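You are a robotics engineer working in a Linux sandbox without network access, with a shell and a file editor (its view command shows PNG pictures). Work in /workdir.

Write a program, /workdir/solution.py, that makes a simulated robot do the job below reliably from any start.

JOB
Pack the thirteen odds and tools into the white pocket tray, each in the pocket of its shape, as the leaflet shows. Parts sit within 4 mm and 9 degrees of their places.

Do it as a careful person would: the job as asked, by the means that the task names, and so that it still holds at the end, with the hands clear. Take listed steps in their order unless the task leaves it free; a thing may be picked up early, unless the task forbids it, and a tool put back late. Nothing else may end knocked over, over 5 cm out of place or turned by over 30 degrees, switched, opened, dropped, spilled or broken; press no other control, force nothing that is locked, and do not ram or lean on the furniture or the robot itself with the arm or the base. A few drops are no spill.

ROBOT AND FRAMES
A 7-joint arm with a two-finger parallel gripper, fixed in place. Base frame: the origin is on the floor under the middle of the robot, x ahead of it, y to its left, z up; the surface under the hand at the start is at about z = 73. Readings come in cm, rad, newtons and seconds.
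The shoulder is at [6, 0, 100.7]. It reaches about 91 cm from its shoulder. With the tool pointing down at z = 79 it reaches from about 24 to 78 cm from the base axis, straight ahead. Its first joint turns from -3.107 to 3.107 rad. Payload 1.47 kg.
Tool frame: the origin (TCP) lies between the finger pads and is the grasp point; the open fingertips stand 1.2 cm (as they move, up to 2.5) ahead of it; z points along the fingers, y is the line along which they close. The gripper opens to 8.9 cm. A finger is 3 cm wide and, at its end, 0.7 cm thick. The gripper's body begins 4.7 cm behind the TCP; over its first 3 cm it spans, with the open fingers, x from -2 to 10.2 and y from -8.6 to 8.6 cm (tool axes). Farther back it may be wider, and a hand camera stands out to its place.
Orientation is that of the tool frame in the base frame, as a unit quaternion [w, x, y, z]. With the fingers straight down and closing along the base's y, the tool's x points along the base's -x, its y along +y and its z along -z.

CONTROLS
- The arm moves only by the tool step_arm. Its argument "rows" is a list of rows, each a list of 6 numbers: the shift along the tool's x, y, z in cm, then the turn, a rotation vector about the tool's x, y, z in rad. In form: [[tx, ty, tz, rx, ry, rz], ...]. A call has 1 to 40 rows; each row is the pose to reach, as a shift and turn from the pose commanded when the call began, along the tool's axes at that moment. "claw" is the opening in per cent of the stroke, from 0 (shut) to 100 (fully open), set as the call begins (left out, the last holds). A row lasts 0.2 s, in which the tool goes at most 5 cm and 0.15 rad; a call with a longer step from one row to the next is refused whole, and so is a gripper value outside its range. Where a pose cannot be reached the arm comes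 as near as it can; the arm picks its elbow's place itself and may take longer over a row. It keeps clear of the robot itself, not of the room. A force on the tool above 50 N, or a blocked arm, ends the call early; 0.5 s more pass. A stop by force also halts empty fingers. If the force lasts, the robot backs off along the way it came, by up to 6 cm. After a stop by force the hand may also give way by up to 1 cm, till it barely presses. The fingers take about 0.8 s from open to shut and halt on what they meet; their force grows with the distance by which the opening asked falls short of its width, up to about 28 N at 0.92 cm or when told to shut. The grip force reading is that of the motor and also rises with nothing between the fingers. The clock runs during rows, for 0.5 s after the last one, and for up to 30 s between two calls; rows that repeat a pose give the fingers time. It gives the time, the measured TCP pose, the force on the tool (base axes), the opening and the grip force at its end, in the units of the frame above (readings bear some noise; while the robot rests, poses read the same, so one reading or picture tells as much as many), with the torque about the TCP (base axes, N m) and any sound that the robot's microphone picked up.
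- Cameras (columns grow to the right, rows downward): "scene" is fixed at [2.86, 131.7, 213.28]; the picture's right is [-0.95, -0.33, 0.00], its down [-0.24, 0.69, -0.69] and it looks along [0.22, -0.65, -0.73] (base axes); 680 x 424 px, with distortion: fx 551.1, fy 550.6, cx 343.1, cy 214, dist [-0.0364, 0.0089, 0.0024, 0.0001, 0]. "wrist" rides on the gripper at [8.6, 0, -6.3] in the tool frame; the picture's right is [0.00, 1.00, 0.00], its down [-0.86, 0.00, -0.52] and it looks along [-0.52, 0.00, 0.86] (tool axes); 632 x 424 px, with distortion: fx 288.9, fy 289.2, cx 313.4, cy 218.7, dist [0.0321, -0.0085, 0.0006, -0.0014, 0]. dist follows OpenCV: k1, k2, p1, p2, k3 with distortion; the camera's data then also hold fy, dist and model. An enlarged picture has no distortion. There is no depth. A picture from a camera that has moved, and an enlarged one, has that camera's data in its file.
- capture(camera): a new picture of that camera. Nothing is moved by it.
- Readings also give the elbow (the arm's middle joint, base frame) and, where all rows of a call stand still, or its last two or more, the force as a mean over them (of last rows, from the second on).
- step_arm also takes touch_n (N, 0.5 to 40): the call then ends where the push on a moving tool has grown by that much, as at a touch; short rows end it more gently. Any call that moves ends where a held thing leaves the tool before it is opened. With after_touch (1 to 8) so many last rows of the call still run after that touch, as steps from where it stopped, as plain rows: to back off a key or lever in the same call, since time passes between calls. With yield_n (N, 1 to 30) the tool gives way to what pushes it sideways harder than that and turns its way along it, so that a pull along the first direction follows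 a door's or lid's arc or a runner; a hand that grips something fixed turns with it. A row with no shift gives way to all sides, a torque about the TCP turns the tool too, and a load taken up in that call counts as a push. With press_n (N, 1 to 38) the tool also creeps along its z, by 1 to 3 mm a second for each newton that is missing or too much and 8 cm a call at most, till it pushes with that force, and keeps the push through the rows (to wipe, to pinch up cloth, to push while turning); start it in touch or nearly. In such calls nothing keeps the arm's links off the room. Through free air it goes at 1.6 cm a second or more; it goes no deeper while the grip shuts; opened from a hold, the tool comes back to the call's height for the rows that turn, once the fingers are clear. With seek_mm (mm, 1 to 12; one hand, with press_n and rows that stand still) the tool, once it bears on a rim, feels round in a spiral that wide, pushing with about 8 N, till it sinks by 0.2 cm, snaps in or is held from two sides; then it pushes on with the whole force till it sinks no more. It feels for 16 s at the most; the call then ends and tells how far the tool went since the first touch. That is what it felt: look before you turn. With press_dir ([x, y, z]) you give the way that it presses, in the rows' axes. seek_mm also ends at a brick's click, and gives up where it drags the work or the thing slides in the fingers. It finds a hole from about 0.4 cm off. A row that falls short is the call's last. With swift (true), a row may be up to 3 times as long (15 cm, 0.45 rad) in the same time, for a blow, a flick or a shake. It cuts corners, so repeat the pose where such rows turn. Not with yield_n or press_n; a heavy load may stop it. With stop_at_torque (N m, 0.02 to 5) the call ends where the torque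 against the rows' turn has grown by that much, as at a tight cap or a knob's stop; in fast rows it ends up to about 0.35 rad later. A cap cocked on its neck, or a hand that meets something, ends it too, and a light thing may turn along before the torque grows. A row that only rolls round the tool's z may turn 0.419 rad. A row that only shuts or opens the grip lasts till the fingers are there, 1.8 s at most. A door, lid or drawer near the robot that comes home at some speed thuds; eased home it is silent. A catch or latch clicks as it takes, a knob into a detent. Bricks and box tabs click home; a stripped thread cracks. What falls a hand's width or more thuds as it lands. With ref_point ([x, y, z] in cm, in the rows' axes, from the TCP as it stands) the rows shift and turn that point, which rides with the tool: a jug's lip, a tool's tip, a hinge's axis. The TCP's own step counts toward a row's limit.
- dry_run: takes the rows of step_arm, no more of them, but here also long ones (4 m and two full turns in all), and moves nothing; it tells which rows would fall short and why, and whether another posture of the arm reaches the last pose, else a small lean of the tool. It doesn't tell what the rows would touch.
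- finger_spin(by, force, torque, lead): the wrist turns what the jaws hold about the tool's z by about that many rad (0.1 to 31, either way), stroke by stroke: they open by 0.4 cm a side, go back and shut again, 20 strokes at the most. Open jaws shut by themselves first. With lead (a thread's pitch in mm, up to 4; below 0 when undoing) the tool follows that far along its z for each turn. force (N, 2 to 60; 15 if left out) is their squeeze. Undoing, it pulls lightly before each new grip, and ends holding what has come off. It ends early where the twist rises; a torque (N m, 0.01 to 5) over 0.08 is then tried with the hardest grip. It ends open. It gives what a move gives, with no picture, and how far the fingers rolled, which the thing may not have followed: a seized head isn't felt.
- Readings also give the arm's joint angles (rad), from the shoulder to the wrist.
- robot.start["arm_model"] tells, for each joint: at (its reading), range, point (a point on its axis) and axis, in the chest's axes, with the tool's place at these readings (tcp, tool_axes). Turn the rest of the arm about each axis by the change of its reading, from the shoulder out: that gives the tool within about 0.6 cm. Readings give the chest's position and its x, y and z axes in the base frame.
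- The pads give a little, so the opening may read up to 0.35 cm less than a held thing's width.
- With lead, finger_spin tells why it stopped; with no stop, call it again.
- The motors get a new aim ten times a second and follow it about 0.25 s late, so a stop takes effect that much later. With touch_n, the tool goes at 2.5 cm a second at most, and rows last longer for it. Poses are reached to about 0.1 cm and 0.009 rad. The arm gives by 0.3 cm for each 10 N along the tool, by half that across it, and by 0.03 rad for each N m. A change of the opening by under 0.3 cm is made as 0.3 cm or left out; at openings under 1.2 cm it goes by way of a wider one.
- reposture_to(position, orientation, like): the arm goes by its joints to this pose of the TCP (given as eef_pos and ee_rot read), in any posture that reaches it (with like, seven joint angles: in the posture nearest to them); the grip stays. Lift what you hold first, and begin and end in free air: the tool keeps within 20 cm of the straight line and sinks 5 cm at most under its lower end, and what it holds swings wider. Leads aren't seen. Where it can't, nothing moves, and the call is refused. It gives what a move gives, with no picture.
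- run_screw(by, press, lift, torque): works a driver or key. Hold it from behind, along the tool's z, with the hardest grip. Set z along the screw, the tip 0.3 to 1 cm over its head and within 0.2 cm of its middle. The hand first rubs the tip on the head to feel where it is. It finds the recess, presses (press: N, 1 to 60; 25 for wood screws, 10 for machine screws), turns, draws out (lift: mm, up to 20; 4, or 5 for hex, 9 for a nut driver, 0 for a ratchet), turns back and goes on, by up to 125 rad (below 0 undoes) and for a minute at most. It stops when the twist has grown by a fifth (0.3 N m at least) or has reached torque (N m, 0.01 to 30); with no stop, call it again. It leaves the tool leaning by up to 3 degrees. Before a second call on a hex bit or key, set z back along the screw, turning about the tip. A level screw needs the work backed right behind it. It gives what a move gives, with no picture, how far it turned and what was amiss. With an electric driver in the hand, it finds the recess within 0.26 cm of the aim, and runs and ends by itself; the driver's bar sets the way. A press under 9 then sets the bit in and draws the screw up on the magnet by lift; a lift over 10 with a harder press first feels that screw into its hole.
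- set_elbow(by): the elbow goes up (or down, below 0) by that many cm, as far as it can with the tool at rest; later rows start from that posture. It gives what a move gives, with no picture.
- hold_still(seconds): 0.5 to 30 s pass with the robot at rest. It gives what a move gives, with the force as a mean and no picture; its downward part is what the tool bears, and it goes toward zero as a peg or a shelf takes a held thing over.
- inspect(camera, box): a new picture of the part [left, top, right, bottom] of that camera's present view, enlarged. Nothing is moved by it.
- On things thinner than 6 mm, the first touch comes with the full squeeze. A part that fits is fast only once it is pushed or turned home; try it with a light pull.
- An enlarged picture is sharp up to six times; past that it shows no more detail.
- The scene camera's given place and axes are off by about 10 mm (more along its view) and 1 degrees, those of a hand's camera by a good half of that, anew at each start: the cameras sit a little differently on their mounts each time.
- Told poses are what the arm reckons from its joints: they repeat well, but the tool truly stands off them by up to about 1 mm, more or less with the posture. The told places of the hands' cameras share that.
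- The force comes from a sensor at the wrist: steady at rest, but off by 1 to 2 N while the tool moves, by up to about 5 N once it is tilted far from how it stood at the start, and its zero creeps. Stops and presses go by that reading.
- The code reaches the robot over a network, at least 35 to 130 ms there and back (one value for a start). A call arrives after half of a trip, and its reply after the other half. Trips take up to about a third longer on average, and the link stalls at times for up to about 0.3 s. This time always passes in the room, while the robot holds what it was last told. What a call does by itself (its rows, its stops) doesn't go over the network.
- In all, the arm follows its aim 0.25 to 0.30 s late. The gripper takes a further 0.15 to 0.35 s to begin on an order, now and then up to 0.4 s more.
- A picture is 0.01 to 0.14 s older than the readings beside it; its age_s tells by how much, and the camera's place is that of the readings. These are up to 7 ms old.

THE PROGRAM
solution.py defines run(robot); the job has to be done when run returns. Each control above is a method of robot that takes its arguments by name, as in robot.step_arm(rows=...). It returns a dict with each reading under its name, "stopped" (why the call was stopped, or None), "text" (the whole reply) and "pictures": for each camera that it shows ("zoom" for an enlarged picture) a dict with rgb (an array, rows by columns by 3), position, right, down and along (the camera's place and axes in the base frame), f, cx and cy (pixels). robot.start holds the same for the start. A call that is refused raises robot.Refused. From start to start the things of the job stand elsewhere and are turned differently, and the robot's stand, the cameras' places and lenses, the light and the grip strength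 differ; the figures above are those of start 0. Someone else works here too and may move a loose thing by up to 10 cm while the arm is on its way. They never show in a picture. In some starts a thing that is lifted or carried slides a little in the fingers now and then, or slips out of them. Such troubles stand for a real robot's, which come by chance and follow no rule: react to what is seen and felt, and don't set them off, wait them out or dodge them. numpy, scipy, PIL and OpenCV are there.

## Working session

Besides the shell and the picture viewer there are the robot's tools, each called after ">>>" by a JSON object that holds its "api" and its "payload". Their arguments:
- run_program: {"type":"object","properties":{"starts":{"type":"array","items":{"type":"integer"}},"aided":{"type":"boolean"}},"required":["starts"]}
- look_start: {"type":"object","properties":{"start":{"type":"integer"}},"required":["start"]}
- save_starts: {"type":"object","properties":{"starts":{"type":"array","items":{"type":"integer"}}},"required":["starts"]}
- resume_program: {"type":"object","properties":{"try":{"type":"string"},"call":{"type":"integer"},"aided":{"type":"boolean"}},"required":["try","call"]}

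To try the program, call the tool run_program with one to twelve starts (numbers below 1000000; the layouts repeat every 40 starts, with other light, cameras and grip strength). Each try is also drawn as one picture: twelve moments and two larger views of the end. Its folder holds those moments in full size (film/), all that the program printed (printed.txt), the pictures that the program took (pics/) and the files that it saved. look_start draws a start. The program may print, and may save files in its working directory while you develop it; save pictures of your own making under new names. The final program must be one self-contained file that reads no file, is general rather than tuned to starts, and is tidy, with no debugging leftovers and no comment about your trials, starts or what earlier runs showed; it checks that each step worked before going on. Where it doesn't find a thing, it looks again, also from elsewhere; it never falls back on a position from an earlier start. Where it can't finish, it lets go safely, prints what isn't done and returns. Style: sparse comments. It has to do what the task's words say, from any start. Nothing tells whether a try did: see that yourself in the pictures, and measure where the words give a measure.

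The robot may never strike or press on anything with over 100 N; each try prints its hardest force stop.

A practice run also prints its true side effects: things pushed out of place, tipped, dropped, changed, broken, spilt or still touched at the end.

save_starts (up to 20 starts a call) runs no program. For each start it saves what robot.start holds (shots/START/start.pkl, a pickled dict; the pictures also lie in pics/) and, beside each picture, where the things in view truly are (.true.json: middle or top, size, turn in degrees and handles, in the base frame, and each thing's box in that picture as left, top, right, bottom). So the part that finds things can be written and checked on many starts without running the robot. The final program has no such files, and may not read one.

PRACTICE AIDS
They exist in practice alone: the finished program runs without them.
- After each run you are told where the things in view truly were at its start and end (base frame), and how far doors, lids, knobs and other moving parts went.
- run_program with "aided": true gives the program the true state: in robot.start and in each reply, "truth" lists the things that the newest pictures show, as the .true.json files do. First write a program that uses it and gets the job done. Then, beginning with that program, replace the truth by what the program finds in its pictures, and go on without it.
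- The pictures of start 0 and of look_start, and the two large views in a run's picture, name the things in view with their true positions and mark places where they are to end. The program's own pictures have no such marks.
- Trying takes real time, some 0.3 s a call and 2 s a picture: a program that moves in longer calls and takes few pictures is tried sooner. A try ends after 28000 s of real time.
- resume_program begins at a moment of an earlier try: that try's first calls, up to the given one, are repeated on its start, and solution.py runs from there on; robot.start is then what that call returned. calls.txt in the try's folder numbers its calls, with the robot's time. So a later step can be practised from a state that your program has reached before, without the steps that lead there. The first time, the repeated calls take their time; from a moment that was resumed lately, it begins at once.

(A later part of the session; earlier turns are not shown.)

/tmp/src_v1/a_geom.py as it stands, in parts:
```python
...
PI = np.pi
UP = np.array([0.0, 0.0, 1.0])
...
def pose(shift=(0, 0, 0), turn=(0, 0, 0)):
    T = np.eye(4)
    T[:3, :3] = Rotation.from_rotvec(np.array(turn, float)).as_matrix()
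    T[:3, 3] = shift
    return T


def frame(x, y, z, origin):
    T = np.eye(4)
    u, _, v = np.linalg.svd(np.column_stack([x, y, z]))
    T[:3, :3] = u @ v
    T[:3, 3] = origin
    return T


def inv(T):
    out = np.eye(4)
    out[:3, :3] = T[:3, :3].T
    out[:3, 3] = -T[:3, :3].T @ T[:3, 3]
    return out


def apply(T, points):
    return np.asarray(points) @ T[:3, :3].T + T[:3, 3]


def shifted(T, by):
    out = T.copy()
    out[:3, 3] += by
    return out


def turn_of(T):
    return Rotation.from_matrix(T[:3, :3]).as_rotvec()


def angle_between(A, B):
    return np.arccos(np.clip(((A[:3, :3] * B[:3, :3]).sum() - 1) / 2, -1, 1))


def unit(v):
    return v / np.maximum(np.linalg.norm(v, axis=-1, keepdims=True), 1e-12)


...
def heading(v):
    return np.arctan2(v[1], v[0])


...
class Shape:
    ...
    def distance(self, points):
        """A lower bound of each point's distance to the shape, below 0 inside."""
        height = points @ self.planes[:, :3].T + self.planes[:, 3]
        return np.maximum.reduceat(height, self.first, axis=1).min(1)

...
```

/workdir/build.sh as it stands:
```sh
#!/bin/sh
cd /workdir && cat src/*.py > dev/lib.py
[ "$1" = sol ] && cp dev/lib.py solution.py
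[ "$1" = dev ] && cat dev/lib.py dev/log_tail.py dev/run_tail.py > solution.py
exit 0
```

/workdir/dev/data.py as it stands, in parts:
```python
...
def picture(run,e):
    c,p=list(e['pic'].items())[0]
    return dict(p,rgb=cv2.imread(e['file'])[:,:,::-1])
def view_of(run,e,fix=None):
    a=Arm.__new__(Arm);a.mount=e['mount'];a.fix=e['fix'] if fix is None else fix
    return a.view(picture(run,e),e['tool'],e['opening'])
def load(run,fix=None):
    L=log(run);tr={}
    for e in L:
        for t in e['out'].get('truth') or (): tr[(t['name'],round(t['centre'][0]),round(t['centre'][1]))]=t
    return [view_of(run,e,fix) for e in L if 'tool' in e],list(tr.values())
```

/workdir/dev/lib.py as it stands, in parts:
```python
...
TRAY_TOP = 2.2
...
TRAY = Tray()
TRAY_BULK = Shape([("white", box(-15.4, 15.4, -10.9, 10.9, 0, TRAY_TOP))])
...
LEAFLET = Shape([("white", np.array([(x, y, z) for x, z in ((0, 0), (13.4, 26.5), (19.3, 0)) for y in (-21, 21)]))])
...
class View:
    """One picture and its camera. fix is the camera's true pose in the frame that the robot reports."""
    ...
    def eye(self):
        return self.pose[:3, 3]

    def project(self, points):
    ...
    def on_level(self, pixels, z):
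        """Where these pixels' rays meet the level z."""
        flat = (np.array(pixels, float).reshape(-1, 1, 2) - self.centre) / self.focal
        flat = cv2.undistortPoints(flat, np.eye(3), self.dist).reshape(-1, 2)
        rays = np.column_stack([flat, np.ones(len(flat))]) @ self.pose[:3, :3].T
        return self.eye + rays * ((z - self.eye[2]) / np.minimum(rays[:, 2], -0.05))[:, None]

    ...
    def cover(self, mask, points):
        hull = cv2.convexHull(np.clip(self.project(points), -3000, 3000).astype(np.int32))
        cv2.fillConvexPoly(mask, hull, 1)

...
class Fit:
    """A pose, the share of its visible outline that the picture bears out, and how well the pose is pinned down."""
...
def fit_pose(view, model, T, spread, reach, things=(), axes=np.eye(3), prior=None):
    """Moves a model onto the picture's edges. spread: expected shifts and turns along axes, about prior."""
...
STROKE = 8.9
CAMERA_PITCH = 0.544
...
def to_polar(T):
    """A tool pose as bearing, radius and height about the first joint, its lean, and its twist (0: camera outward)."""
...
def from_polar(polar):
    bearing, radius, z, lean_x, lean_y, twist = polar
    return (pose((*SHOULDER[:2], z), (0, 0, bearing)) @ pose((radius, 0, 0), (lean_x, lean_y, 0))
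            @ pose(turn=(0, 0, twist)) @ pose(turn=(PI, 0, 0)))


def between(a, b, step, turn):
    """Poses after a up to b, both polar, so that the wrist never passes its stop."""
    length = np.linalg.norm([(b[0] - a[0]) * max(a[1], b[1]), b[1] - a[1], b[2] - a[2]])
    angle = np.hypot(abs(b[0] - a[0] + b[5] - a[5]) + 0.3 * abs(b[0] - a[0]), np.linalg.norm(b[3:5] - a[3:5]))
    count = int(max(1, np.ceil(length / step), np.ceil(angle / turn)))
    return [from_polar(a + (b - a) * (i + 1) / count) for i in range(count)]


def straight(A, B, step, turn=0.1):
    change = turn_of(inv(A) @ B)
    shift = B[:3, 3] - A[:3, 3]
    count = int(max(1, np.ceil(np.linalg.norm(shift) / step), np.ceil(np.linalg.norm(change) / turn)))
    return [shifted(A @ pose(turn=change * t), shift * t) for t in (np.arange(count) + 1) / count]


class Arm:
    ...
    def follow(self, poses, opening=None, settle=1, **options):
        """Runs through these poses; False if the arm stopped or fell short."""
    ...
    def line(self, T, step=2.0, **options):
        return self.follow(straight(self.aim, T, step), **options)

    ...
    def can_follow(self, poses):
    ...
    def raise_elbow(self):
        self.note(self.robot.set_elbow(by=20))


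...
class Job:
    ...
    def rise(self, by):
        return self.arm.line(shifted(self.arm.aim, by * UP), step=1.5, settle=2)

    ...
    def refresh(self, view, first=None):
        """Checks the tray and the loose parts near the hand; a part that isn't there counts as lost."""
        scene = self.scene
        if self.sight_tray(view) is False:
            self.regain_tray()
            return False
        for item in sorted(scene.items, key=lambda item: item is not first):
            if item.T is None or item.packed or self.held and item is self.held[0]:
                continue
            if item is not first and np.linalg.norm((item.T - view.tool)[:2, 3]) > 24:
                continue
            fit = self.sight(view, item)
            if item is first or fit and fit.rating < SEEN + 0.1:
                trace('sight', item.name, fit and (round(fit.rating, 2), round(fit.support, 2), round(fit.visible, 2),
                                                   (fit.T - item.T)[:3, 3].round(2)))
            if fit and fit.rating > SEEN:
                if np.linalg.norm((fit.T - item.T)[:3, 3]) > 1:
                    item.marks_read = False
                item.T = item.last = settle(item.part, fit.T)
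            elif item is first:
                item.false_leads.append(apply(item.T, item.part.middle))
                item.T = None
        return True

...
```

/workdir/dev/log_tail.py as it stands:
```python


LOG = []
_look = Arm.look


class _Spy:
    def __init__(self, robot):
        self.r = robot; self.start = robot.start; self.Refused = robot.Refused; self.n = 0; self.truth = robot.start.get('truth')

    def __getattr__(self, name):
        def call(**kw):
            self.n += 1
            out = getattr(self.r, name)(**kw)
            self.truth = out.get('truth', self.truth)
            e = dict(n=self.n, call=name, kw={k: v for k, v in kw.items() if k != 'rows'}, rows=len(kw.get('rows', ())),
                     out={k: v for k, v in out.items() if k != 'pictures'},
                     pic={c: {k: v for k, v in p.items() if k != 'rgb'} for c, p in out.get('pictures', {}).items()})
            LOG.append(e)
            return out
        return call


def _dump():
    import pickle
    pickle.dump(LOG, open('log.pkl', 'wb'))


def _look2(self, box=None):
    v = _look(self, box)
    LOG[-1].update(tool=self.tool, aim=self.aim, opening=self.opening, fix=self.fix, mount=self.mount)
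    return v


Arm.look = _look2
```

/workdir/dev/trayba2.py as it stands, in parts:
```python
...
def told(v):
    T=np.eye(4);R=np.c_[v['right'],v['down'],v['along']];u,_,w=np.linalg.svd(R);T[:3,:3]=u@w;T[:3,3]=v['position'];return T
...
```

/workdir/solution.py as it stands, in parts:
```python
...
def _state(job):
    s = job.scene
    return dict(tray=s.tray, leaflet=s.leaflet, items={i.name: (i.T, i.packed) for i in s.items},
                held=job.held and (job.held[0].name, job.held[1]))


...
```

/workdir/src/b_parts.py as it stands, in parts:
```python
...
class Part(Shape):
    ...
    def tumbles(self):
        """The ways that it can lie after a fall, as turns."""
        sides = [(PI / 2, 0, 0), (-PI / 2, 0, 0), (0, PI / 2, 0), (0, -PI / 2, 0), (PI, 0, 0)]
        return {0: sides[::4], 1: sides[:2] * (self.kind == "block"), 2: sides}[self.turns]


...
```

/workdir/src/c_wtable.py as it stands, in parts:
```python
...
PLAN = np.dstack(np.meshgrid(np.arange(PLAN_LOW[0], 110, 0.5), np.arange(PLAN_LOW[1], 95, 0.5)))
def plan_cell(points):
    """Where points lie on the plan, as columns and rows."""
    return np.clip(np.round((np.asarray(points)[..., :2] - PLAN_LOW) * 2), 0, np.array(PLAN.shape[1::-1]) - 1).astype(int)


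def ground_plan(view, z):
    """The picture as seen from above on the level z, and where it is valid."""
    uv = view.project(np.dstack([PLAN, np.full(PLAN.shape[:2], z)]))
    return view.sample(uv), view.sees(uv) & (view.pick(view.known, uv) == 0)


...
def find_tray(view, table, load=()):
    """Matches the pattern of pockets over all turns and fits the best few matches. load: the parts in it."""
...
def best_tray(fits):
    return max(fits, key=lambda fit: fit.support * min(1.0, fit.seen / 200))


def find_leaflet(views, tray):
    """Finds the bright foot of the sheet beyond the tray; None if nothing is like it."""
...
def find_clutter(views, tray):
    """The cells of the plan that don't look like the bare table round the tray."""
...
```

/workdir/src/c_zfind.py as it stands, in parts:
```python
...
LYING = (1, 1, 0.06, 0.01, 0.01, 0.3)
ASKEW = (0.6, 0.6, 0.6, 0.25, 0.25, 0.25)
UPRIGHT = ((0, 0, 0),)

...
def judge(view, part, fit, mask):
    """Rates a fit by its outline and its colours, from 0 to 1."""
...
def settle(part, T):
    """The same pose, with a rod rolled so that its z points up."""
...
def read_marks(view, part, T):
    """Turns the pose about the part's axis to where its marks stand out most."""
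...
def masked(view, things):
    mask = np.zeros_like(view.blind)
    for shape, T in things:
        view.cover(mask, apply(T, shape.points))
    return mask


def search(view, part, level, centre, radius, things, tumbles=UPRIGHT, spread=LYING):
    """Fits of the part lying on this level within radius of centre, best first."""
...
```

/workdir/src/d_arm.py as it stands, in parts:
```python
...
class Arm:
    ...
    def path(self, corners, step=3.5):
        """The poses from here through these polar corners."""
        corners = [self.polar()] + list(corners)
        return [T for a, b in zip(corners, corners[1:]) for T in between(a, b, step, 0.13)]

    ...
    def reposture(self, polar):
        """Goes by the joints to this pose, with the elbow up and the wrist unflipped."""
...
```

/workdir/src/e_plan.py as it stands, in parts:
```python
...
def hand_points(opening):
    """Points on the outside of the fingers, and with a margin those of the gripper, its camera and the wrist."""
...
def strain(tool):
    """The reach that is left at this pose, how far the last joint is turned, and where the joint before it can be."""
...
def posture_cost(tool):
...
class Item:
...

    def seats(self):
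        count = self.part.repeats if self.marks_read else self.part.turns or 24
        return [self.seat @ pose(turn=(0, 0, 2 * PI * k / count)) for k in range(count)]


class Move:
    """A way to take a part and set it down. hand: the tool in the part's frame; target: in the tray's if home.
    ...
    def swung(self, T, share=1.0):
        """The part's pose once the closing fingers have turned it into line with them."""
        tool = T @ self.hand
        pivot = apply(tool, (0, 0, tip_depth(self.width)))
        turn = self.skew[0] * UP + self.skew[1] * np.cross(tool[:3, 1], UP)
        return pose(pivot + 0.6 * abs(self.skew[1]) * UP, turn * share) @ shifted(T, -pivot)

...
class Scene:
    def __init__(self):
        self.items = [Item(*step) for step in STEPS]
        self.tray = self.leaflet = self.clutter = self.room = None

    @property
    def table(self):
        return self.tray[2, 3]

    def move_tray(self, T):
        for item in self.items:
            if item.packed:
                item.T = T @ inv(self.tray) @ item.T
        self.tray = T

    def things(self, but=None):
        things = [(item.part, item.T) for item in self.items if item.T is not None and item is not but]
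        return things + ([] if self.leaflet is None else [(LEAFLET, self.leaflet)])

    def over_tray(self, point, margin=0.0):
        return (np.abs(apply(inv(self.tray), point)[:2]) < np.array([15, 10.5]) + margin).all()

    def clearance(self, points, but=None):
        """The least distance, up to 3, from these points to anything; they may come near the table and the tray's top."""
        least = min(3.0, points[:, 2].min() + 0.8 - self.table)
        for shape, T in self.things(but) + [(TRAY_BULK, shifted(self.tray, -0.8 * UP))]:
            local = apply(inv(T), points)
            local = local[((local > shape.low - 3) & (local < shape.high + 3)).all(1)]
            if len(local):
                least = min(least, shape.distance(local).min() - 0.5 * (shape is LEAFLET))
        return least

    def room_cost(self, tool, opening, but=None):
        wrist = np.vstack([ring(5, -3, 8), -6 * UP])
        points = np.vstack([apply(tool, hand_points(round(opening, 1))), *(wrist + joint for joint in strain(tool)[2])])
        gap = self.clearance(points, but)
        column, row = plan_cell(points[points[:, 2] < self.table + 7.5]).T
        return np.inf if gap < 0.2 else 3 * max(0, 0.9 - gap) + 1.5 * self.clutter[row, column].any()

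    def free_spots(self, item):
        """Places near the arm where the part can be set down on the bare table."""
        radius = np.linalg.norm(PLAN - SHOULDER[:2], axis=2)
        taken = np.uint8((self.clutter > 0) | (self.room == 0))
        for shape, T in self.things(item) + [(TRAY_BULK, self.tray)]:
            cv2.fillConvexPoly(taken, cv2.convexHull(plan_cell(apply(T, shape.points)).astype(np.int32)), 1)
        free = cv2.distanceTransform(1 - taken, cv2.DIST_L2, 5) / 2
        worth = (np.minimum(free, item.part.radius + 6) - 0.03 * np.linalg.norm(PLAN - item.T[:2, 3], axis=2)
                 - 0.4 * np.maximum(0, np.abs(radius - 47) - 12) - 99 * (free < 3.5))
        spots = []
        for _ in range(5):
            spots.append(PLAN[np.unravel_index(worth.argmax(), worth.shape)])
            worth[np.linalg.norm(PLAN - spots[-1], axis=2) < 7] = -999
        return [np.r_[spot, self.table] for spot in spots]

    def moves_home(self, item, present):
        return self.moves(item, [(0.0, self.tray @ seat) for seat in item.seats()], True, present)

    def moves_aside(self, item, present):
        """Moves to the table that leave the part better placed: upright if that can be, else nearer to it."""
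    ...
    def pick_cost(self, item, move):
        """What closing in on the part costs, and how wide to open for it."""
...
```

```bash
cd /workdir && cat > src/f_job.py <<'E'


# ---------------------------------------------------------------- the job

TABLE_GUESS = 73.0
SEEN = 0.36
SURVEY = ((0, 41, 0), (0.6, 39, 0), (0.42, 57, 0.24), (0, 57, 0.24), (-0.42, 57, 0.24), (-0.6, 39, 0))
NUDGES = ((0, 0), (0, 0), (0.14, 0), (-0.14, 0), (0, 0.12), (0, -0.12))


def trace(*a):
    pass


class Job:
    def __init__(self, robot):
        self.robot, self.arm, self.scene = robot, Arm(robot), Scene()
        self.held = self.grip = None

    # ------------------------------------------------ getting about

    def load_points(self, opening):
        points = hand_points(round(opening, 1))
        if self.held is None:
            return points
        return np.vstack([points, apply(self.grip, self.held.part.surface[0][::2])])

    def above(self, tool, opening, level):
        """The tool raised till all that it bears is above this level."""
        return shifted(tool, UP * max(0, level - apply(tool, self.load_points(opening))[:, 2].min()))

    def route(self, goal, opening):
        """Polar corners from here to the goal: up, across at a height that clears everything, and down."""
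        scene, points = self.scene, self.load_points(max(opening, self.arm.opening))
        ends = self.arm.polar(), to_polar(goal)
        lowest = [apply(from_polar(end), points)[:, 2].min() - scene.table for end in ends]
        best = None
        for height in (4.2, 6, 8.5, 11, 15)[0 if self.held else 2:]:
            a, b = (end + np.eye(6)[2] * max(0, height - low) for end, low in zip(ends, lowest))
            for radius in (99, 56, 44):
                corners = [a] + [np.r_[end[0], radius, end[2:]] for end in (a, b) if end[1] > radius] + [b]
                poses = [T for p, q in zip(corners, corners[1:]) for T in between(p, q, 1.5, 0.12)]
                gap = min(min(scene.clearance(apply(T, points), self.held), 4 * strain(T)[0]) for T in poses)
                if best is None or gap > best[0] + 0.2:
                    best = gap, [a] + corners + [b, ends[1]]
                if gap > 1.3:
                    return best[1]
        return best[1]

    def travel(self, goal, opening=None):
        arm = self.arm
        if np.linalg.norm(goal[:2, 3] - arm.aim[:2, 3]) < 1.2 and angle_between(goal, arm.aim) < 0.1:
            return arm.line(goal, opening=opening)
        for again in (False, True):
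            if again and not self.unwind():
                break
            poses = arm.path(self.route(goal, opening or arm.opening))
            if arm.can_follow(poses):
                return arm.follow(poses, opening)
        return False

    def unwind(self):
        """Takes the arm up into free air and there into its plain posture."""
        arm = self.arm
        polar = arm.polar()
        high = np.array([polar[0], 40, self.scene.table + 35, 0, 0, 0])
        arm.rise(4)
        arm.follow(arm.path(self.route(from_polar(high + np.eye(6)[5] * np.clip(polar[5], -2, 2)), arm.opening)))
        return arm.tool[2, 3] > self.scene.table + 20 and arm.reposture(high)

    def straighten(self):
        if self.arm.joints[5] < 0 or abs(self.arm.joints[4]) > 1.3:
            self.unwind()
        self.arm.raise_elbow()

    def station(self, bearing, radius, lean, height=32):
        return from_polar([bearing, radius, self.scene.table + height, 0, -CAMERA_PITCH - lean, 0])

    def look(self, box=None):
        view = self.arm.look(box)
        self.mark_known(view)
        return view

    def mark_known(self, view):
        view.known[:] = 0
        if self.scene.leaflet is not None:
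            view.cover(view.known, apply(self.scene.leaflet, LEAFLET.points))
        view.cover(view.known, apply(self.scene.tray, TRAY_BULK.points))
        view.odds_cache.clear()

    def zoom(self, view, points):
        uv = view.project(points)
        half = np.clip(np.abs(uv - uv.mean(0)).max(0) + 15, view.size / 11, view.size / 2)
        middle = np.clip(uv.mean(0), half, view.size - half)
        return self.look([*(middle - half), *(middle + half)])

    def look_twice(self, view):
        """This view and one from beside it, so that heights can be told."""
        arm, scene = self.arm, self.scene
        level = self.above(arm.aim, arm.opening, scene.table + 8.5)
        goals = [shifted(level, 8 * side * unit(arm.aim[:3, 1] * (1, 1, 0))) for side in (1, -1)]
        goal = min(goals, key=lambda T: scene.room_cost(T, arm.opening) + posture_cost(T)
                   + 0.01 * np.linalg.norm((T - scene.tray)[:2, 3]))
        poses = straight(arm.aim, level, 2) + straight(level, goal, 2)
        if scene.room_cost(goal, arm.opening) < np.inf and arm.can_follow(poses) and arm.follow(poses):
            return [view, self.look()]
        return [view]

    # ------------------------------------------------ the first look round

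    def survey(self):
        arm, scene = self.arm, self.scene
        start = [View(picture) for picture in self.robot.start["pictures"].values()]
        scene.tray = upright(best_tray(find_tray(view, TABLE_GUESS) for view in start).T, TABLE_GUESS)
        high = arm.polar()
        high[1:3] = min(high[1], 45), max(high[2], scene.table + 31)
        arm.follow(arm.path([high]), STROKE, settle=0)
        views = self.look_round(to_polar(scene.tray)[0])
        fit = best_tray(find_tray(view, scene.table) for view in views[::3])
        if fit.support < 0.5:
            views += self.look_round(-to_polar(scene.tray)[0])
            fit = best_tray(find_tray(view, scene.table) for view in views)
        if fit.support < 0.5:
            return False
        scene.tray = upright(fit.T, scene.table)
        close = self.calibrate(views)
        for view in views + close:
            view.pose = view.told @ arm.fix
            self.mark_known(view)
        scene.leaflet = find_leaflet(views, scene.tray)
        for view in views + close:
            self.mark_known(view)
        self.assign(views, scene.items)
        for view in close:
            self.refresh([view])
        scene.map_table(views)
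        return True

    def look_round(self, bearing):
        views = []
        for turn, radius, lean in SURVEY:
            self.arm.follow(self.arm.path([to_polar(self.station(bearing + turn, radius, lean))]))
            if not views:
                self.arm.raise_elbow()
            views.append(self.arm.look())
        return views

    def calibrate(self, views):
        """Looks at the tray from four sides to learn how the camera really sits on the hand."""
        arm, scene = self.arm, self.scene
        for _ in range(3):
            bearing, radius = to_polar(scene.tray)[:2]
            close = []
            for twist, height, lean in ((-2.2, 14, 0), (-1.1, 18, 0.3), (1.1, 18, 0.3), (2.2, 14, 0)):
                T = from_polar([bearing, radius - 2, scene.table + height, 0, 0, twist]) @ pose(turn=(0, lean, 0))
                arm.follow(arm.path([to_polar(T)]))
                close.append(arm.look())
            sightings = []
            for view in views + close:
                fit = Fit(scene.tray)
                for reach in (1.2, 0.2):
                    fit = fit_pose([view], TRAY, fit.T, (2, 2, 2, 0.03, 0.03, 0.05), reach)
                if fit.support > 0.6 and fit.seen > 180:
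                    sightings.append((view, fit.T))
            if sum(view in close for view, _ in sightings) >= 3:
                arm.fix, scene.tray, left = calibrate(sightings, scene.tray)
                arm.mount = frame(*np.mean([inv(view.reading) @ view.told for view in close], 0)[:3].T)
                trace('calibrated', arm.fix[:3, 3].round(2), scene.tray[:3, 3].round(2), left.round(2))
                if np.sort(left)[-2] < 0.25:
                    break
            arm.follow(arm.path([to_polar(self.station(bearing, radius - 6, 0))]))
            views = [arm.look()]
            scene.tray = upright(find_tray(views[0], scene.table).T, scene.table)
        return close

    def assign(self, views, items, fallen=False):
        """Looks for these items all over the pictures, and gives the best sightings to them."""
        scene, found = self.scene, []
        for part, view in itertools.product(dict.fromkeys(item.part for item in items), views):
            tumbles = UPRIGHT + part.tumbles() * fallen
            centre = view.on_level([view.centre], scene.table)[0]
            fits = search(view, part, scene.table, centre, 42, scene.things() + [(TRAY_BULK, scene.tray)], tumbles)
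            if fallen:
                fits += [fit for fit in search(view, part, scene.table + TRAY_TOP, scene.tray[:3, 3], 19, scene.things(),
                                               tumbles, ASKEW) if scene.over_tray(apply(fit.T, part.middle), 2)]
            found += [(fit.rating * min(1, fit.visible + 0.2), part, fit.T) for fit in fits]
        for rating, part, T in sorted(found, key=lambda sighting: -sighting[0]):
            middle = apply(T, part.middle)
            item = next((item for item in items if item.part is part and item.T is None), None)
            if (item and rating > SEEN and np.linalg.norm(middle - scene.tray[:3, 3]) < 62
                    and all(np.linalg.norm(middle - lead) > 1.5 for lead in item.false_leads)
                    and all(shape.distance(apply(inv(P), middle[None]))[0] > 0.6 for shape, P in scene.things())):
                item.put(T)
                trace('found', item.name, round(rating, 2), middle.round(1), T[2, :3].round(1))

    # ------------------------------------------------ keeping track

    def sight_tray(self, views):
        """Brings the tray's pose up to date. None if too little of it shows, False if it isn't where it was."""
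        scene = self.scene
        fit = fit_pose(views, TRAY, scene.tray, (0.5, 0.5, 0.08, 0.004, 0.004, 0.05), 0.35, scene.things())
        if fit.seen < 60:
            return None
        if fit.support < 0.5:
            trace('tray lost', round(fit.support, 2), fit.seen)
            return False
        scene.move_tray(upright(fit.T, scene.table))
        return fit

    def regain_tray(self):
        scene = self.scene
        bearing, radius = to_polar(scene.tray)[:2]
        for turn, back in ((0, 2), (0.25, 8), (-0.25, 8)):
            self.travel(self.station(bearing + turn, min(radius, 58) - back, -0.2, 24))
            view = self.arm.look()
            if self.held:
                view.cover(view.blind, apply(view.tool @ self.grip, self.held.part.points))
            fit = find_tray(view, scene.table, scene.load())
            trace('tray again', round(fit.support, 2), fit.seen, (fit.T - scene.tray)[:3, 3].round(1))
            if fit.support > 0.5:
                scene.move_tray(upright(fit.T, scene.table))
                return True
        return False

    def sight(self, views, item):
        """The best fit of the item where it should be, or else near there; None if it can't be seen from here."""
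        scene, part, view = self.scene, item.part, views[0]
        things = scene.things(item) + [(TRAY_BULK, scene.tray)]
        away = np.linalg.norm(apply(item.T, part.middle) - view.eye)
        mask = masked(view, [(shape, T) for shape, T in things if isinstance(shape, Part)
                             and np.linalg.norm(apply(T, shape.middle) - view.eye) < away])
        if judge(view, part, Fit(item.T), mask).visible < 0.5:
            return None
        spread = ASKEW if len(views) > 1 else LYING
        fits = [judge(view, part, fit_pose(views, part, item.T, spread, 0.4, things), mask)]
        if fits[0].rating < SEEN + 0.1:
            fits += search(view, part, scene.table, item.T[:3, 3], 15, things)
        return max(fits, key=lambda fit: fit.rating)

    def refresh(self, views, first=None):
        """Checks the tray and the loose parts near the hand; the first counts as lost if it isn't there."""
        scene = self.scene
        if self.sight_tray(views) is False:
            self.regain_tray()
            return False
        for item in sorted(scene.items, key=lambda item: item is not first):
            if item.T is None or item.packed or item is self.held:
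                continue
            if item is not first and np.linalg.norm((item.T - views[0].tool)[:2, 3]) > 24:
                continue
            fit = self.sight(views if item is first else views[:1], item)
            trace('sight', item.name, fit and (round(fit.rating, 2), round(fit.support, 2), round(fit.visible, 2), (fit.T - item.T)[:3, 3].round(2))) if item is first or fit and (fit.rating < SEEN + 0.1 or np.linalg.norm((fit.T - item.T)[:3, 3]) > 1) else 0
            if fit and fit.rating > SEEN:
                item.put(fit.T)
            elif item is first:
                item.false_leads.append(apply(item.T, item.part.middle))
                item.T = None
        return True

    def hunt(self, item):
        """Looks for a lost part however it lies: first near where it was, then everywhere."""
        scene = self.scene
        item.packed = item.marks_read = False
        centre = to_polar(scene.tray)
        near = centre if item.last is None else to_polar(item.last)
        stations = [self.station(near[0], np.clip(near[1], 32, 62), max(0, near[1] - 62) / 45 - 0.2, 22),
                    self.station(centre[0], min(centre[1], 58), -0.2, 22)]
        stations += [self.station(centre[0] + 1.3 * turn, radius, lean) for turn, radius, lean in SURVEY]
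        for station in stations:
            self.travel(station, STROKE)
            view = self.look()
            if self.sight_tray([view]) is False:
                self.regain_tray()
            self.assign([view], [item], fallen=True)
            if item.T is not None:
                return True
        item.false_leads.clear()
        return False

    # ------------------------------------------------ taking a part

    def choose(self, item):
        arm, scene = self.arm, self.scene
        for again in (False, True):
            if again and not self.unwind():
                break
            for moves in (scene.moves_home(item, arm.aim), scene.moves_aside(item, arm.aim)):
                for move in itertools.islice(moves, 8):
                    pick, place = move.pick(item.T), scene.target(move) @ move.hand
                    if arm.can_follow(arm.path(to_polar(shifted(T, z * UP)) for T, z in
                                               ((pick, 7), (pick, 0), (pick, 5), (place, 5), (place, 0)))):
                        trace('move', item.name, move.home, round(move.cost, 1), move.skew, to_polar(pick).round(2), to_polar(place).round(2))
                        return move
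        return None

    def close_in(self, item):
        """Brings the open fingers just over the part, as often as it takes; returns the move that then holds."""
        scene, part = self.scene, item.part
        move, low = None, False
        for _ in range(9):
            move = move or self.choose(item)
            if move is None:
                return None
            planned = item.T
            top = apply(planned, part.points)[:, 2].max()
            level = top + 0.8 if low else max(top + 2, scene.table + 8.5)
            if not self.travel(self.above(move.pick(planned), move.opening, level), move.opening):
                move, low = None, False
                continue
            views = [self.look()]
            if not low and scene.near_tray(item):
                views = self.look_twice(views[0])
            if not self.refresh(views, item):
                move, low = None, False
            elif item.T is None:
                return None
            elif part.marks and not item.marks_read and item.T[2, 2] > 0.9:
                view = self.zoom(views[-1], apply(item.T, part.points))
                item.T = read_marks(view, part, fit_pose([view], part, item.T, LYING, 0.15, scene.things(item)).T)
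                item.marks_read, move, low = True, None, False
            elif (np.linalg.norm((item.T - planned)[:3, 3]) > 1 or angle_between(item.T, planned) > 0.15
                  or scene.pick_cost(item, move)[0] == np.inf):
                move, low = None, False
            elif low:
                return move
            else:
                low = True
        return None

    def take(self, item, move):
        """Goes down and grips; True if the fingers then hold the part."""
        arm = self.arm
        pick = move.pick(item.T)
        arm.line(shifted(pick, UP * (arm.aim - pick)[2, 3]), settle=0)
        down = arm.line(pick, step=0.4, touch_n=5)
        if not down and (arm.tool - pick)[2, 3] < 0.5:
            down = arm.rise(0.15)
        trace('down', down, (arm.tool - pick)[:3, 3].round(2))
        if down:
            arm.grip(0)
            trace('gripped', arm.opening, move.width)
            if -0.55 < arm.opening - move.width < 0.35:
                view = self.look()
                T = move.swung(item.T)
                fit = fit_pose([view], item.part, T, GRIPPED if move.skew[1] else LYING, 0.3)
                trace('in hand', round(fit.support, 2), fit.seen, (fit.T - T)[:3, 3].round(2), turn_of(fit.T @ inv(T)).round(3))
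                self.held, self.grip = item, inv(view.tool) @ (fit.T if fit.support > 0.4 else T)
                return True
            arm.grip(move.opening)
        self.back_off(item)
        return False

    def back_off(self, item):
        level = max(apply(item.T, item.part.points)[:, 2].max() + 1.5, self.scene.table + 8.5)
        self.arm.line(self.above(self.arm.aim, self.arm.opening, level), step=1.2)

    # ------------------------------------------------ setting it down

    def holds(self, move):
        return self.arm.opening > move.width - 0.7 and "left the tool" not in self.arm.stopped

    def sight_held(self, view):
        """Measures anew how the part sits in the fingers, if it has slid there."""
        part, tool, grip = self.held.part, view.tool, self.grip
        middle = apply(grip, part.middle)
        fits = [fit_pose([view], part, tool @ grip, (0.02, 0.02, 0.02, 0.003, 0.003, 0.003), 0.1)]
        for x, z, pitch in SLIDES:
            T = tool @ pose(middle + (x, 0, z), (0, pitch, 0)) @ shifted(grip, -middle)
            fits.append(fit_pose([view], part, T, (0.5, 0.12, 0.5, 0.02, 0.15, 0.03), 0.4, axes=tool[:3, :3]))
            if max(fit.support for fit in fits) > 0.65:
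                break
        best = max(fits, key=lambda fit: fit.support)
        trace('held', round(fits[0].support, 2), round(best.support, 2), best.seen, (apply(inv(tool) @ best.T, part.middle) - middle).round(2), turn_of(inv(tool) @ best.T @ inv(grip)).round(3))
        if best.support > fits[0].support + 0.15:
            self.grip = inv(tool) @ best.T
        self.held.T = self.held.last = tool @ self.grip

    def deliver(self, item, move):
        """Carries the part over its target, lines it up by sight and lowers it; True if it went down all the way."""
        arm, scene = self.arm, self.scene
        floor = scene.table + TRAY_TOP * move.home
        nudges, gap = list(NUDGES), 2.0
        goal = scene.target(move) @ inv(self.grip)
        for _ in range(14):
            arrived = self.travel(self.above(goal, move.width, floor + gap))
            if not self.holds(move) or not nudges:
                return False
            view = self.look()
            self.sight_held(view)
            tray = self.sight_tray([view])
            if move.home and not tray:
                if not self.regain_tray():
                    return False
                goal, gap = scene.target(move) @ inv(self.grip), 2.0
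                continue
            target = tray.T @ move.target if move.home else move.target
            goal = target @ inv(self.grip)
            tips = apply(goal, hand_points(round(move.width, 1)))[:, 2].min()
            raised = max(-0.1, floor + 0.1 - tips)
            if (posture_cost(goal) + scene.room_cost(shifted(goal, raised * UP), move.width + 1, item) == np.inf
                    or move.home and raised > item.part.depth - 0.25):
                trace('no room', round(raised, 2))
                return False
            miss = np.linalg.norm((apply(target, item.part.points) - apply(item.T, item.part.points))[:, :2], axis=1).max()
            trace('line up', round(miss, 2), round(tray.support, 2) if tray else tray)
            if not arrived or miss > 0.3 or gap > 1:
                gap = 0.5 if miss < 1.5 else 2.0
                continue
            end = shifted(goal, np.r_[(goal[:2, :2] @ nudges.pop(0)), raised])
            arm.line(self.above(end, move.width, floor + 0.4), settle=1)
            arm.line(end, step=0.14, touch_n=4)
            short = (arm.tool - end)[2, 3]
            trace('lowered', round(short, 2), bool(arm.stopped), 'to seat', round(raised, 2), (arm.tool - end)[:2, 3].round(2))
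            item.T = item.last = arm.tool @ self.grip
            if not move.home or short < 0.35 and raised + short < item.part.depth - 0.2:
                return self.holds(move)
        return False

    def set_down(self, item, move, origin):
        """Puts a part that can't be delivered back where it lay, or failing that straight down."""
        arm = self.arm
        if not self.deliver(item, Move(move.hand, move.width, move.skew, origin)) and self.holds(move):
            goal = self.above(shifted(arm.aim, np.r_[(origin @ move.hand - arm.aim)[:2, 3], -99]), move.width, self.scene.table)
            self.travel(shifted(goal, 4 * UP))
            arm.line(shifted(arm.aim, UP * (goal - arm.aim)[2, 3]), step=0.3, touch_n=3)
            item.T = item.last = arm.tool @ self.grip

    def seated(self, views, item):
        """Whether the pictures show the part home in its pocket; if not, notes where it is."""
        scene, part = self.scene, item.part
        seat = min((scene.tray @ seat for seat in item.seats()), key=lambda T: angle_between(T, item.T))
        things = scene.things(item) + [(TRAY_BULK, scene.tray)]
        fit = fit_pose(views, part, seat, (0.15, 0.15, 0.3, 0.06, 0.06, 0.05), 0.3, things)
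        if fit.support < 0.55:
            fit = max(fit, fit_pose(views, part, shifted(seat, 0.6 * part.depth * UP), ASKEW, 0.6, things),
                      key=lambda fit: fit.support)
        T = settle(part, fit.T)
        off = apply(T, part.middle) - apply(seat, part.middle)
        lift = off[2] + np.abs(T[2, :2]) @ part.high[:2]
        item.packed = fit.support > 0.35 and np.hypot(*off[:2]) < 0.35 and lift < 0.65 * part.depth
        trace('seated', item.name, item.packed, round(fit.support, 2), fit.seen, off.round(2), round(lift, 2), turn_of(inv(seat) @ T).round(3))
        item.T = item.last = seat if item.packed else T
        if fit.support <= 0.35:
            item.T = None
        return item.packed

    def check(self, item):
        views = self.look_twice(self.look())
        if self.sight_tray(views) is False and self.regain_tray():
            views = self.look_twice(self.look())
        return self.seated(views, item)

    def pack(self, item):
        for _ in range(7):
            self.straighten()
            if item.T is None and not self.hunt(item):
                return False
            move = self.close_in(item)
            if move is None or not self.take(item, move):
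                continue
            origin = item.T
            delivered = self.deliver(item, move)
            if not delivered and self.holds(move):
                self.set_down(item, move, origin)
            slipped = not self.holds(move)
            self.held = None
            if slipped:
                trace('slipped', item.name)
                item.T = item.last = self.arm.tool @ self.grip
            self.arm.grip(move.width + 1.0)
            self.back_off(item)
            if slipped:
                item.T = self.scene.tray @ item.seat if False else None
            elif delivered and move.home and self.check(item):
                return True
        return False

    def inspect(self):
        """Looks over the packed tray once more."""
        scene = self.scene
        bearing, radius = to_polar(scene.tray)[:2]
        self.straighten()
        for _ in range(2):
            views = []
            for turn in (-6 / radius, 6 / radius):
                self.travel(self.station(bearing + turn, min(radius, 58), -0.25, 18), STROKE)
                views.append(self.look())
            if self.sight_tray(views) or not self.regain_tray():
                break
            bearing, radius = to_polar(scene.tray)[:2]
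        for item in scene.items:
            if item.packed:
                self.seated(views, item)

    def run(self):
        items = self.scene.items
        if not self.survey():
            print("Not done: the tray isn't to be found.")
            return
        for _ in range(2):
            for item in items:
                if not item.packed:
                    self.pack(item)
            self.inspect()
            if all(item.packed for item in items):
                return
        print("Not done:", ", ".join(item.name for item in items if not item.packed))


def run(robot):
    Job(robot).run()
E
python3 - <<'E'
def sub(f,a,b,n=1):
    s=open(f).read(); assert a in s,(f,a); open(f,'w').write(s.replace(a,b) if n==0 else s.replace(a,b,n))
sub('src/f_job.py',"""                item.T = self.scene.tray @ item.seat if False else None
""","""                item.T = None
""")
sub('src/f_job.py',"""NUDGES =""","""SLIDES = ((0, 0, 0), (0, 0.7, 0), (0, 0, 0.3), (0, 0, -0.3), (0.7, 0, 0), (-0.7, 0, 0), (0, 1.4, 0))
NUDGES =""")
sub('src/c_zfind.py',"UPRIGHT = (","GRIPPED = (0.3, 0.3, 0.2, 0.06, 0.06, 0.05)\nUPRIGHT = (")
sub('src/b_parts.py',"""        sides = [(PI / 2, 0, 0), (-PI / 2, 0, 0), (0, PI / 2, 0), (0, -PI / 2, 0), (PI, 0, 0)]""","""        sides = ((PI / 2, 0, 0), (-PI / 2, 0, 0), (0, PI / 2, 0), (0, -PI / 2, 0), (PI, 0, 0))""")
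sub('src/a_geom.py',"def turn_of(T):","""def upright(T, z):
    return pose((*T[:2, 3], z), (0, 0, heading(T[:3, 0])))


def turn_of(T):""")
f='src/e_plan.py'
sub(f,"""    def seats(self):""","""    def put(self, T):
        if self.T is None or np.linalg.norm((T - self.T)[:3, 3]) > 1:
            self.marks_read = False
        self.T = self.last = settle(self.part, T)

    def seats(self):""")
sub(f,"""    def things(self, but=None):""","""    def load(self):
        return [(item.part, inv(self.tray) @ item.T) for item in self.items if item.packed]

    def target(self, move):
        return self.tray @ move.target if move.home else move.target

    def map_table(self, views):
        \"\"\"Notes the room among the parts, and what else lies about on the table.\"\"\"
        self.clutter, self.room = find_clutter(views, self.tray), np.zeros(PLAN.shape[:2], np.uint8)
        outlines = [footprint(shape, T) for shape, T in self.things() + [(TRAY_BULK, self.tray)] if shape is not LEAFLET]
        cv2.fillConvexPoly(self.room, cv2.convexHull(np.vstack(outlines)), 1)
        for outline in outlines:
            cv2.fillConvexPoly(self.clutter, outline, 0)
            cv2.polylines(self.clutter, [outline], True, 0, 11)

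    def things(self, but=None):""")
sub(f,"""    def clearance(self,""","""    def near_tray(self, item):
        \"\"\"Whether the part may be resting on the tray.\"\"\"
        return TRAY_BULK.distance(apply(inv(self.tray) @ item.T, item.part.points) * (1, 1, 0)).min() < 0.1

    def clearance(self,""")
sub(f,"cv2.convexHull(plan_cell(apply(T, shape.points)).astype(np.int32)), 1)","footprint(shape, T), 1)")
sub(f,"        self.tray = self.leaflet = self.clutter = self.room = None\n","        self.tray = self.leaflet = None\n        self.clutter = self.room = np.zeros(PLAN.shape[:2], np.uint8)\n")
sub('src/c_wtable.py',"def ground_plan(","""def footprint(shape, T):
    return cv2.convexHull(plan_cell(apply(T, shape.points)).astype(np.int32))


def ground_plan(""")
sub('dev/log_tail.py',"held=job.held and (job.held[0].name, job.held[1]))","held=job.held and (job.held.name, job.grip))") if 'job.held[0]' in open('dev/log_tail.py').read() else sub('dev/run_tail.py',"held=job.held and (job.held[0].name, job.held[1]))","held=job.held and (job.held.name, job.grip))")
sub('dev/data.py',"    return a.view(picture(run,e),e['tool'],e['opening'])","    a.reading=e['tool'];a.opening=e['opening']\n    return a.view(picture(run,e))")
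E
cat > dev/run_tail.py <<'E'


_trace = []


def trace(*a):
    _trace.append(' '.join(str(x) for x in (_spy.n, *a)))
    if LOG:
        LOG[-1].setdefault('trace', []).append(a)


def _state(job):
    s = job.scene
    return dict(tray=s.tray, leaflet=s.leaflet, items={i.name: (i.T, i.packed) for i in s.items},
                held=job.held and (job.held.name, job.grip))


def _wrap(name):
    f = getattr(Job, name)

    def g(self, *a, **k):
        before = _state(self)
        e = LOG[-1] if LOG else {}
        out = f(self, *a, **k)
        if name == 'take':
            e = LOG[-1]
        e.setdefault('steps', []).append((name, [getattr(x, 'name', None) for x in a], before, _state(self)))
        return out
    setattr(Job, name, g)


for _n in ('sight_held', 'seated', 'refresh', 'take'):
    _wrap(_n)


def run(robot):
    global _spy
    import time
    np.set_printoptions(suppress=True, linewidth=200, legacy='1.25')
    _spy = _Spy(robot)
    try:
        Job(_spy).run()
    finally:
        _dump()
        open('trace.txt', 'w').write('\n'.join(_trace) + '\n')
        print('cpu', round(time.process_time()), 'calls', _spy.n)
E
cat dev/log_tail.py | tail -12; ./build.sh dev; python3 -c "import solution"; python3 -m pyflakes dev/lib.py 2>&1 | head
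```

```text
def _dump():
    import pickle
    pickle.dump(LOG, open('log.pkl', 'wb'))


def _look2(self, box=None):
    v = _look(self, box)
    LOG[-1].update(tool=self.tool, aim=self.aim, opening=self.opening, fix=self.fix, mount=self.mount)
    return v


Arm.look = _look2
python3.13: No module named pyflakes
```

```bash
cd /workdir && cat > dev/ed.py <<'E'
def sub(f,a,b,n=1):
    f='/workdir/src/'+f if '/' not in f else f
    s=open(f).read(); assert a in s,(f,a); open(f,'w').write(s.replace(a,b) if n==0 else s.replace(a,b,n))
def between(f,a,b,new):
    f='/workdir/src/'+f if '/' not in f else f
    s=open(f).read(); i=s.index(a); j=s.index(b,i) if b else len(s); open(f,'w').write(s[:i]+new+s[j:])
E
python3 - <<'E'
import sys; sys.path.insert(0,'dev')
from ed import *
f='f_job.py'
sub(f,"        floor = scene.table + TRAY_TOP * move.home\n","        floor = scene.table + TRAY_TOP if move.home else apply(move.target, item.part.points)[:, 2].min()\n")
sub(f,"            origin = item.T\n","            origin = move.swung(item.T)\n")
sub(f,"""            if slipped:
                item.T = None
            elif delivered and move.home and self.check(item):
                return True
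""","""            if move.home and (delivered or np.linalg.norm((item.T - self.scene.target(move))[:2, 3]) < 2):
                if self.check(item):
                    return True
            elif slipped:
                item.T = None
""")
sub('/workdir/dev/log_tail.py',"tool=self.tool, aim","tool=self.reading, aim")
E
./build.sh dev; python3 -c "import solution"
```

```text
(no output)
```

>>> {"api": "run_program", "payload": {"starts": [0,1,7], "aided": true}}

```text
start 0: the program ran to its end; ended at 769 s after 663 calls; force stops 0; side effects: none; picture: runs/011_start0/film.png
truly, at the start (base frame, cm): white pocket tray middle [45.4, 17.7, 74.1], turned -90.0 degrees; green screwdriver middle [34.0, 39.0, 74.2], turned 176.0 degrees; short red brush middle [49.8, -7.8, 73.9], turned -21.0 degrees; blue marker middle [60.4, 42.8, 74.0], turned 89.0 degrees; porcelain fuse holder middle [35.5, -13.6, 74.2], turned 106.0 degrees; orange timer middle [31.1, -2.7, 74.5], turned -97.0 degrees; round black buzzer middle [64.4, -17.4, 74.0], turned -176.0 degrees; white phone charger middle [52.6, 42.8, 74.4], turned -15.0 degrees; yellow transformer middle [29.6, 6.3, 74.8], turned -19.0 degrees; dark red scent bottle middle [28.1, 34.1, 76.4], turned 7.0 degrees; teal block battery middle [38.8, 55.5, 75.4], turned -29.0 degrees; tall blue capacitor middle [61.7, 30.8, 75.1], turned 82.0 degrees; tall blue capacitor middle [61.9, 0.4, 75.1], turned 2.0 degrees; round silver motor middle [28.3, 48.6, 75.6], turned 2.0 degrees
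truly, at the end (base frame, cm): white pocket tray middle [45.0, 17.8, 74.1], turned -91.0 degrees; green screwdriver middle [37.0, 23.8, 75.1], turned -92.0 degrees; short red brush middle [41.0, 10.8, 75.3], turned -91.0 degrees; blue marker middle [41.4, 25.5, 75.3], turned -91.0 degrees; porcelain fuse holder middle [36.7, 8.5, 75.2], turned 89.0 degrees; orange timer middle [46.6, 28.6, 75.6], turned -88.0 degrees; round black buzzer middle [46.4, 21.1, 75.2], turned 171.0 degrees; white phone charger middle [46.2, 13.8, 75.4], turned -91.0 degrees; yellow transformer middle [45.9, 6.7, 75.7], turned -91.0 degrees; dark red scent bottle middle [52.7, 28.6, 77.0], turned 88.0 degrees; teal block battery middle [52.6, 22.7, 76.0], turned -1.0 degrees; tall blue capacitor middle [52.4, 12.4, 75.7], turned 92.0 degrees; tall blue capacitor middle [52.5, 17.6, 75.7], turned -90.0 degrees; round silver motor middle [52.2, 6.4, 76.2], turned 11.0 degrees; leaflet middle [78.1, 23.8, 86.3], turned -98.0 degrees
Not done: screwdriver
cpu 44 calls 663

start 1: the program ran to its end; ended at 594 s after 448 calls; force stops 0; side effects: none; picture: runs/011_start1/film.png
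truly, at the start (base frame, cm): white pocket tray middle [58.4, -20.0, 74.1], turned -178.0 degrees; green screwdriver middle [61.3, 17.4, 74.2], turned 15.0 degrees; short red brush middle [48.8, -54.5, 73.9], turned 86.0 degrees; blue marker middle [67.9, 3.3, 74.0], turned -47.0 degrees; porcelain fuse holder middle [43.8, -44.0, 74.2], turned -172.0 degrees; orange timer middle [63.5, -37.9, 74.5], turned 146.0 degrees; round black buzzer middle [76.5, -44.6, 74.0], turned -165.0 degrees; white phone charger middle [47.8, 14.6, 74.4], turned 78.0 degrees; yellow transformer middle [49.1, -38.3, 74.8], turned 94.0 degrees; dark red scent bottle middle [50.1, 24.5, 76.4], turned 161.0 degrees; teal block battery middle [51.5, 7.3, 75.4], turned 127.0 degrees; tall blue capacitor middle [46.5, 0.2, 75.1], turned -146.0 degrees; tall blue capacitor middle [51.2, -44.3, 75.1], turned 35.0 degrees; round silver motor middle [53.1, 1.4, 75.6], turned 47.0 degrees
truly, at the end (base frame, cm): white pocket tray middle [58.4, -20.0, 74.1], turned -178.0 degrees; green screwdriver middle [64.0, -11.6, 75.1], turned -177.0 degrees; short red brush middle [51.3, -16.2, 75.3], turned -178.0 degrees; blue marker middle [65.8, -15.6, 75.3], turned -179.0 degrees; porcelain fuse holder middle [48.7, -12.1, 75.2], turned -178.0 degrees; orange timer middle [69.2, -20.7, 75.6], turned 135.0 degrees; round black buzzer middle [61.9, -21.0, 75.2], turned -160.0 degrees; white phone charger middle [54.6, -21.3, 75.4], turned -179.0 degrees; yellow transformer middle [47.2, -21.6, 75.7], turned 2.0 degrees; dark red scent bottle middle [69.7, -26.8, 77.0], turned -178.0 degrees; teal block battery middle [63.8, -27.3, 76.0], turned -87.0 degrees; tall blue capacitor middle [53.4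, -27.6, 75.7], turned 165.0 degrees; tall blue capacitor middle [58.7, -27.5, 75.7], turned -23.0 degrees; round silver motor middle [47.5, -27.8, 76.2], turned 41.0 degrees; leaflet middle [90.0, -12.9, 86.3], turned -100.0 degrees
cpu 53 calls 448

start 7: the program ran to its end; ended at 899 s after 700 calls; force stops 0; side effects: none; picture: runs/011_start7/film.png
truly, at the start (base frame, cm): white pocket tray middle [53.0, 41.9, 74.1], turned 125.0 degrees; green screwdriver middle [9.2, 54.6, 74.2], turned -177.0 degrees; short red brush middle [78.1, 21.8, 73.9], turned 95.0 degrees; blue marker middle [39.8, 65.4, 74.0], turned -69.0 degrees; porcelain fuse holder middle [61.9, 9.1, 74.2], turned -142.0 degrees; orange timer middle [38.9, 22.6, 74.5], turned 34.0 degrees; round black buzzer middle [52.1, 7.3, 74.0], turned 36.0 degrees; white phone charger middle [30.6, 52.6, 74.4], turned -94.0 degrees; yellow transformer middle [50.7, 15.4, 74.8], turned 114.0 degrees; dark red scent bottle middle [30.9, 33.8, 76.4], turned 46.0 degrees; teal block battery middle [26.0, 40.8, 75.4], turned 153.0 degrees; tall blue capacitor middle [20.4, 53.0, 75.1], turned 144.0 degrees; tall blue capacitor middle [65.8, 5.9, 75.1], turned 11.0 degrees; round silver motor middle [26.3, 60.7, 75.6], turned -105.0 degrees; stub aerial middle [6.7, 66.1, 76.5], turned -45.0 degrees
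truly, at the end (base frame, cm): white pocket tray middle [53.0, 41.9, 74.1], turned 126.0 degrees; green screwdriver middle [63.0, 41.7, 75.1], turned 126.0 degrees; short red brush middle [52.2, 49.8, 75.3], turned 125.0 degrees; blue marker middle [60.7, 38.0, 75.3], turned 126.0 degrees; porcelain fuse holder middle [54.2, 54.4, 75.2], turned -55.0 degrees; orange timer middle [58.3, 32.3, 75.6], turned 32.0 degrees; round black buzzer middle [54.2, 38.4, 75.2], turned 28.0 degrees; white phone charger middle [49.7, 44.5, 75.4], turned 125.0 degrees; yellow transformer middle [45.5, 50.3, 75.7], turned 124.0 degrees; dark red scent bottle middle [53.4, 28.7, 77.0], turned 126.0 degrees; teal block battery middle [50.1, 33.4, 76.0], turned -145.0 degrees; tall blue capacitor middle [44.0, 41.9, 75.7], turned 102.0 degrees; tall blue capacitor middle [47.1, 37.7, 75.7], turned -44.0 degrees; round silver motor middle [40.5, 46.7, 76.2], turned -108.0 degrees; leaflet middle [69.2, 64.0, 86.3], turned -37.0 degrees
cpu 45 calls 700
```

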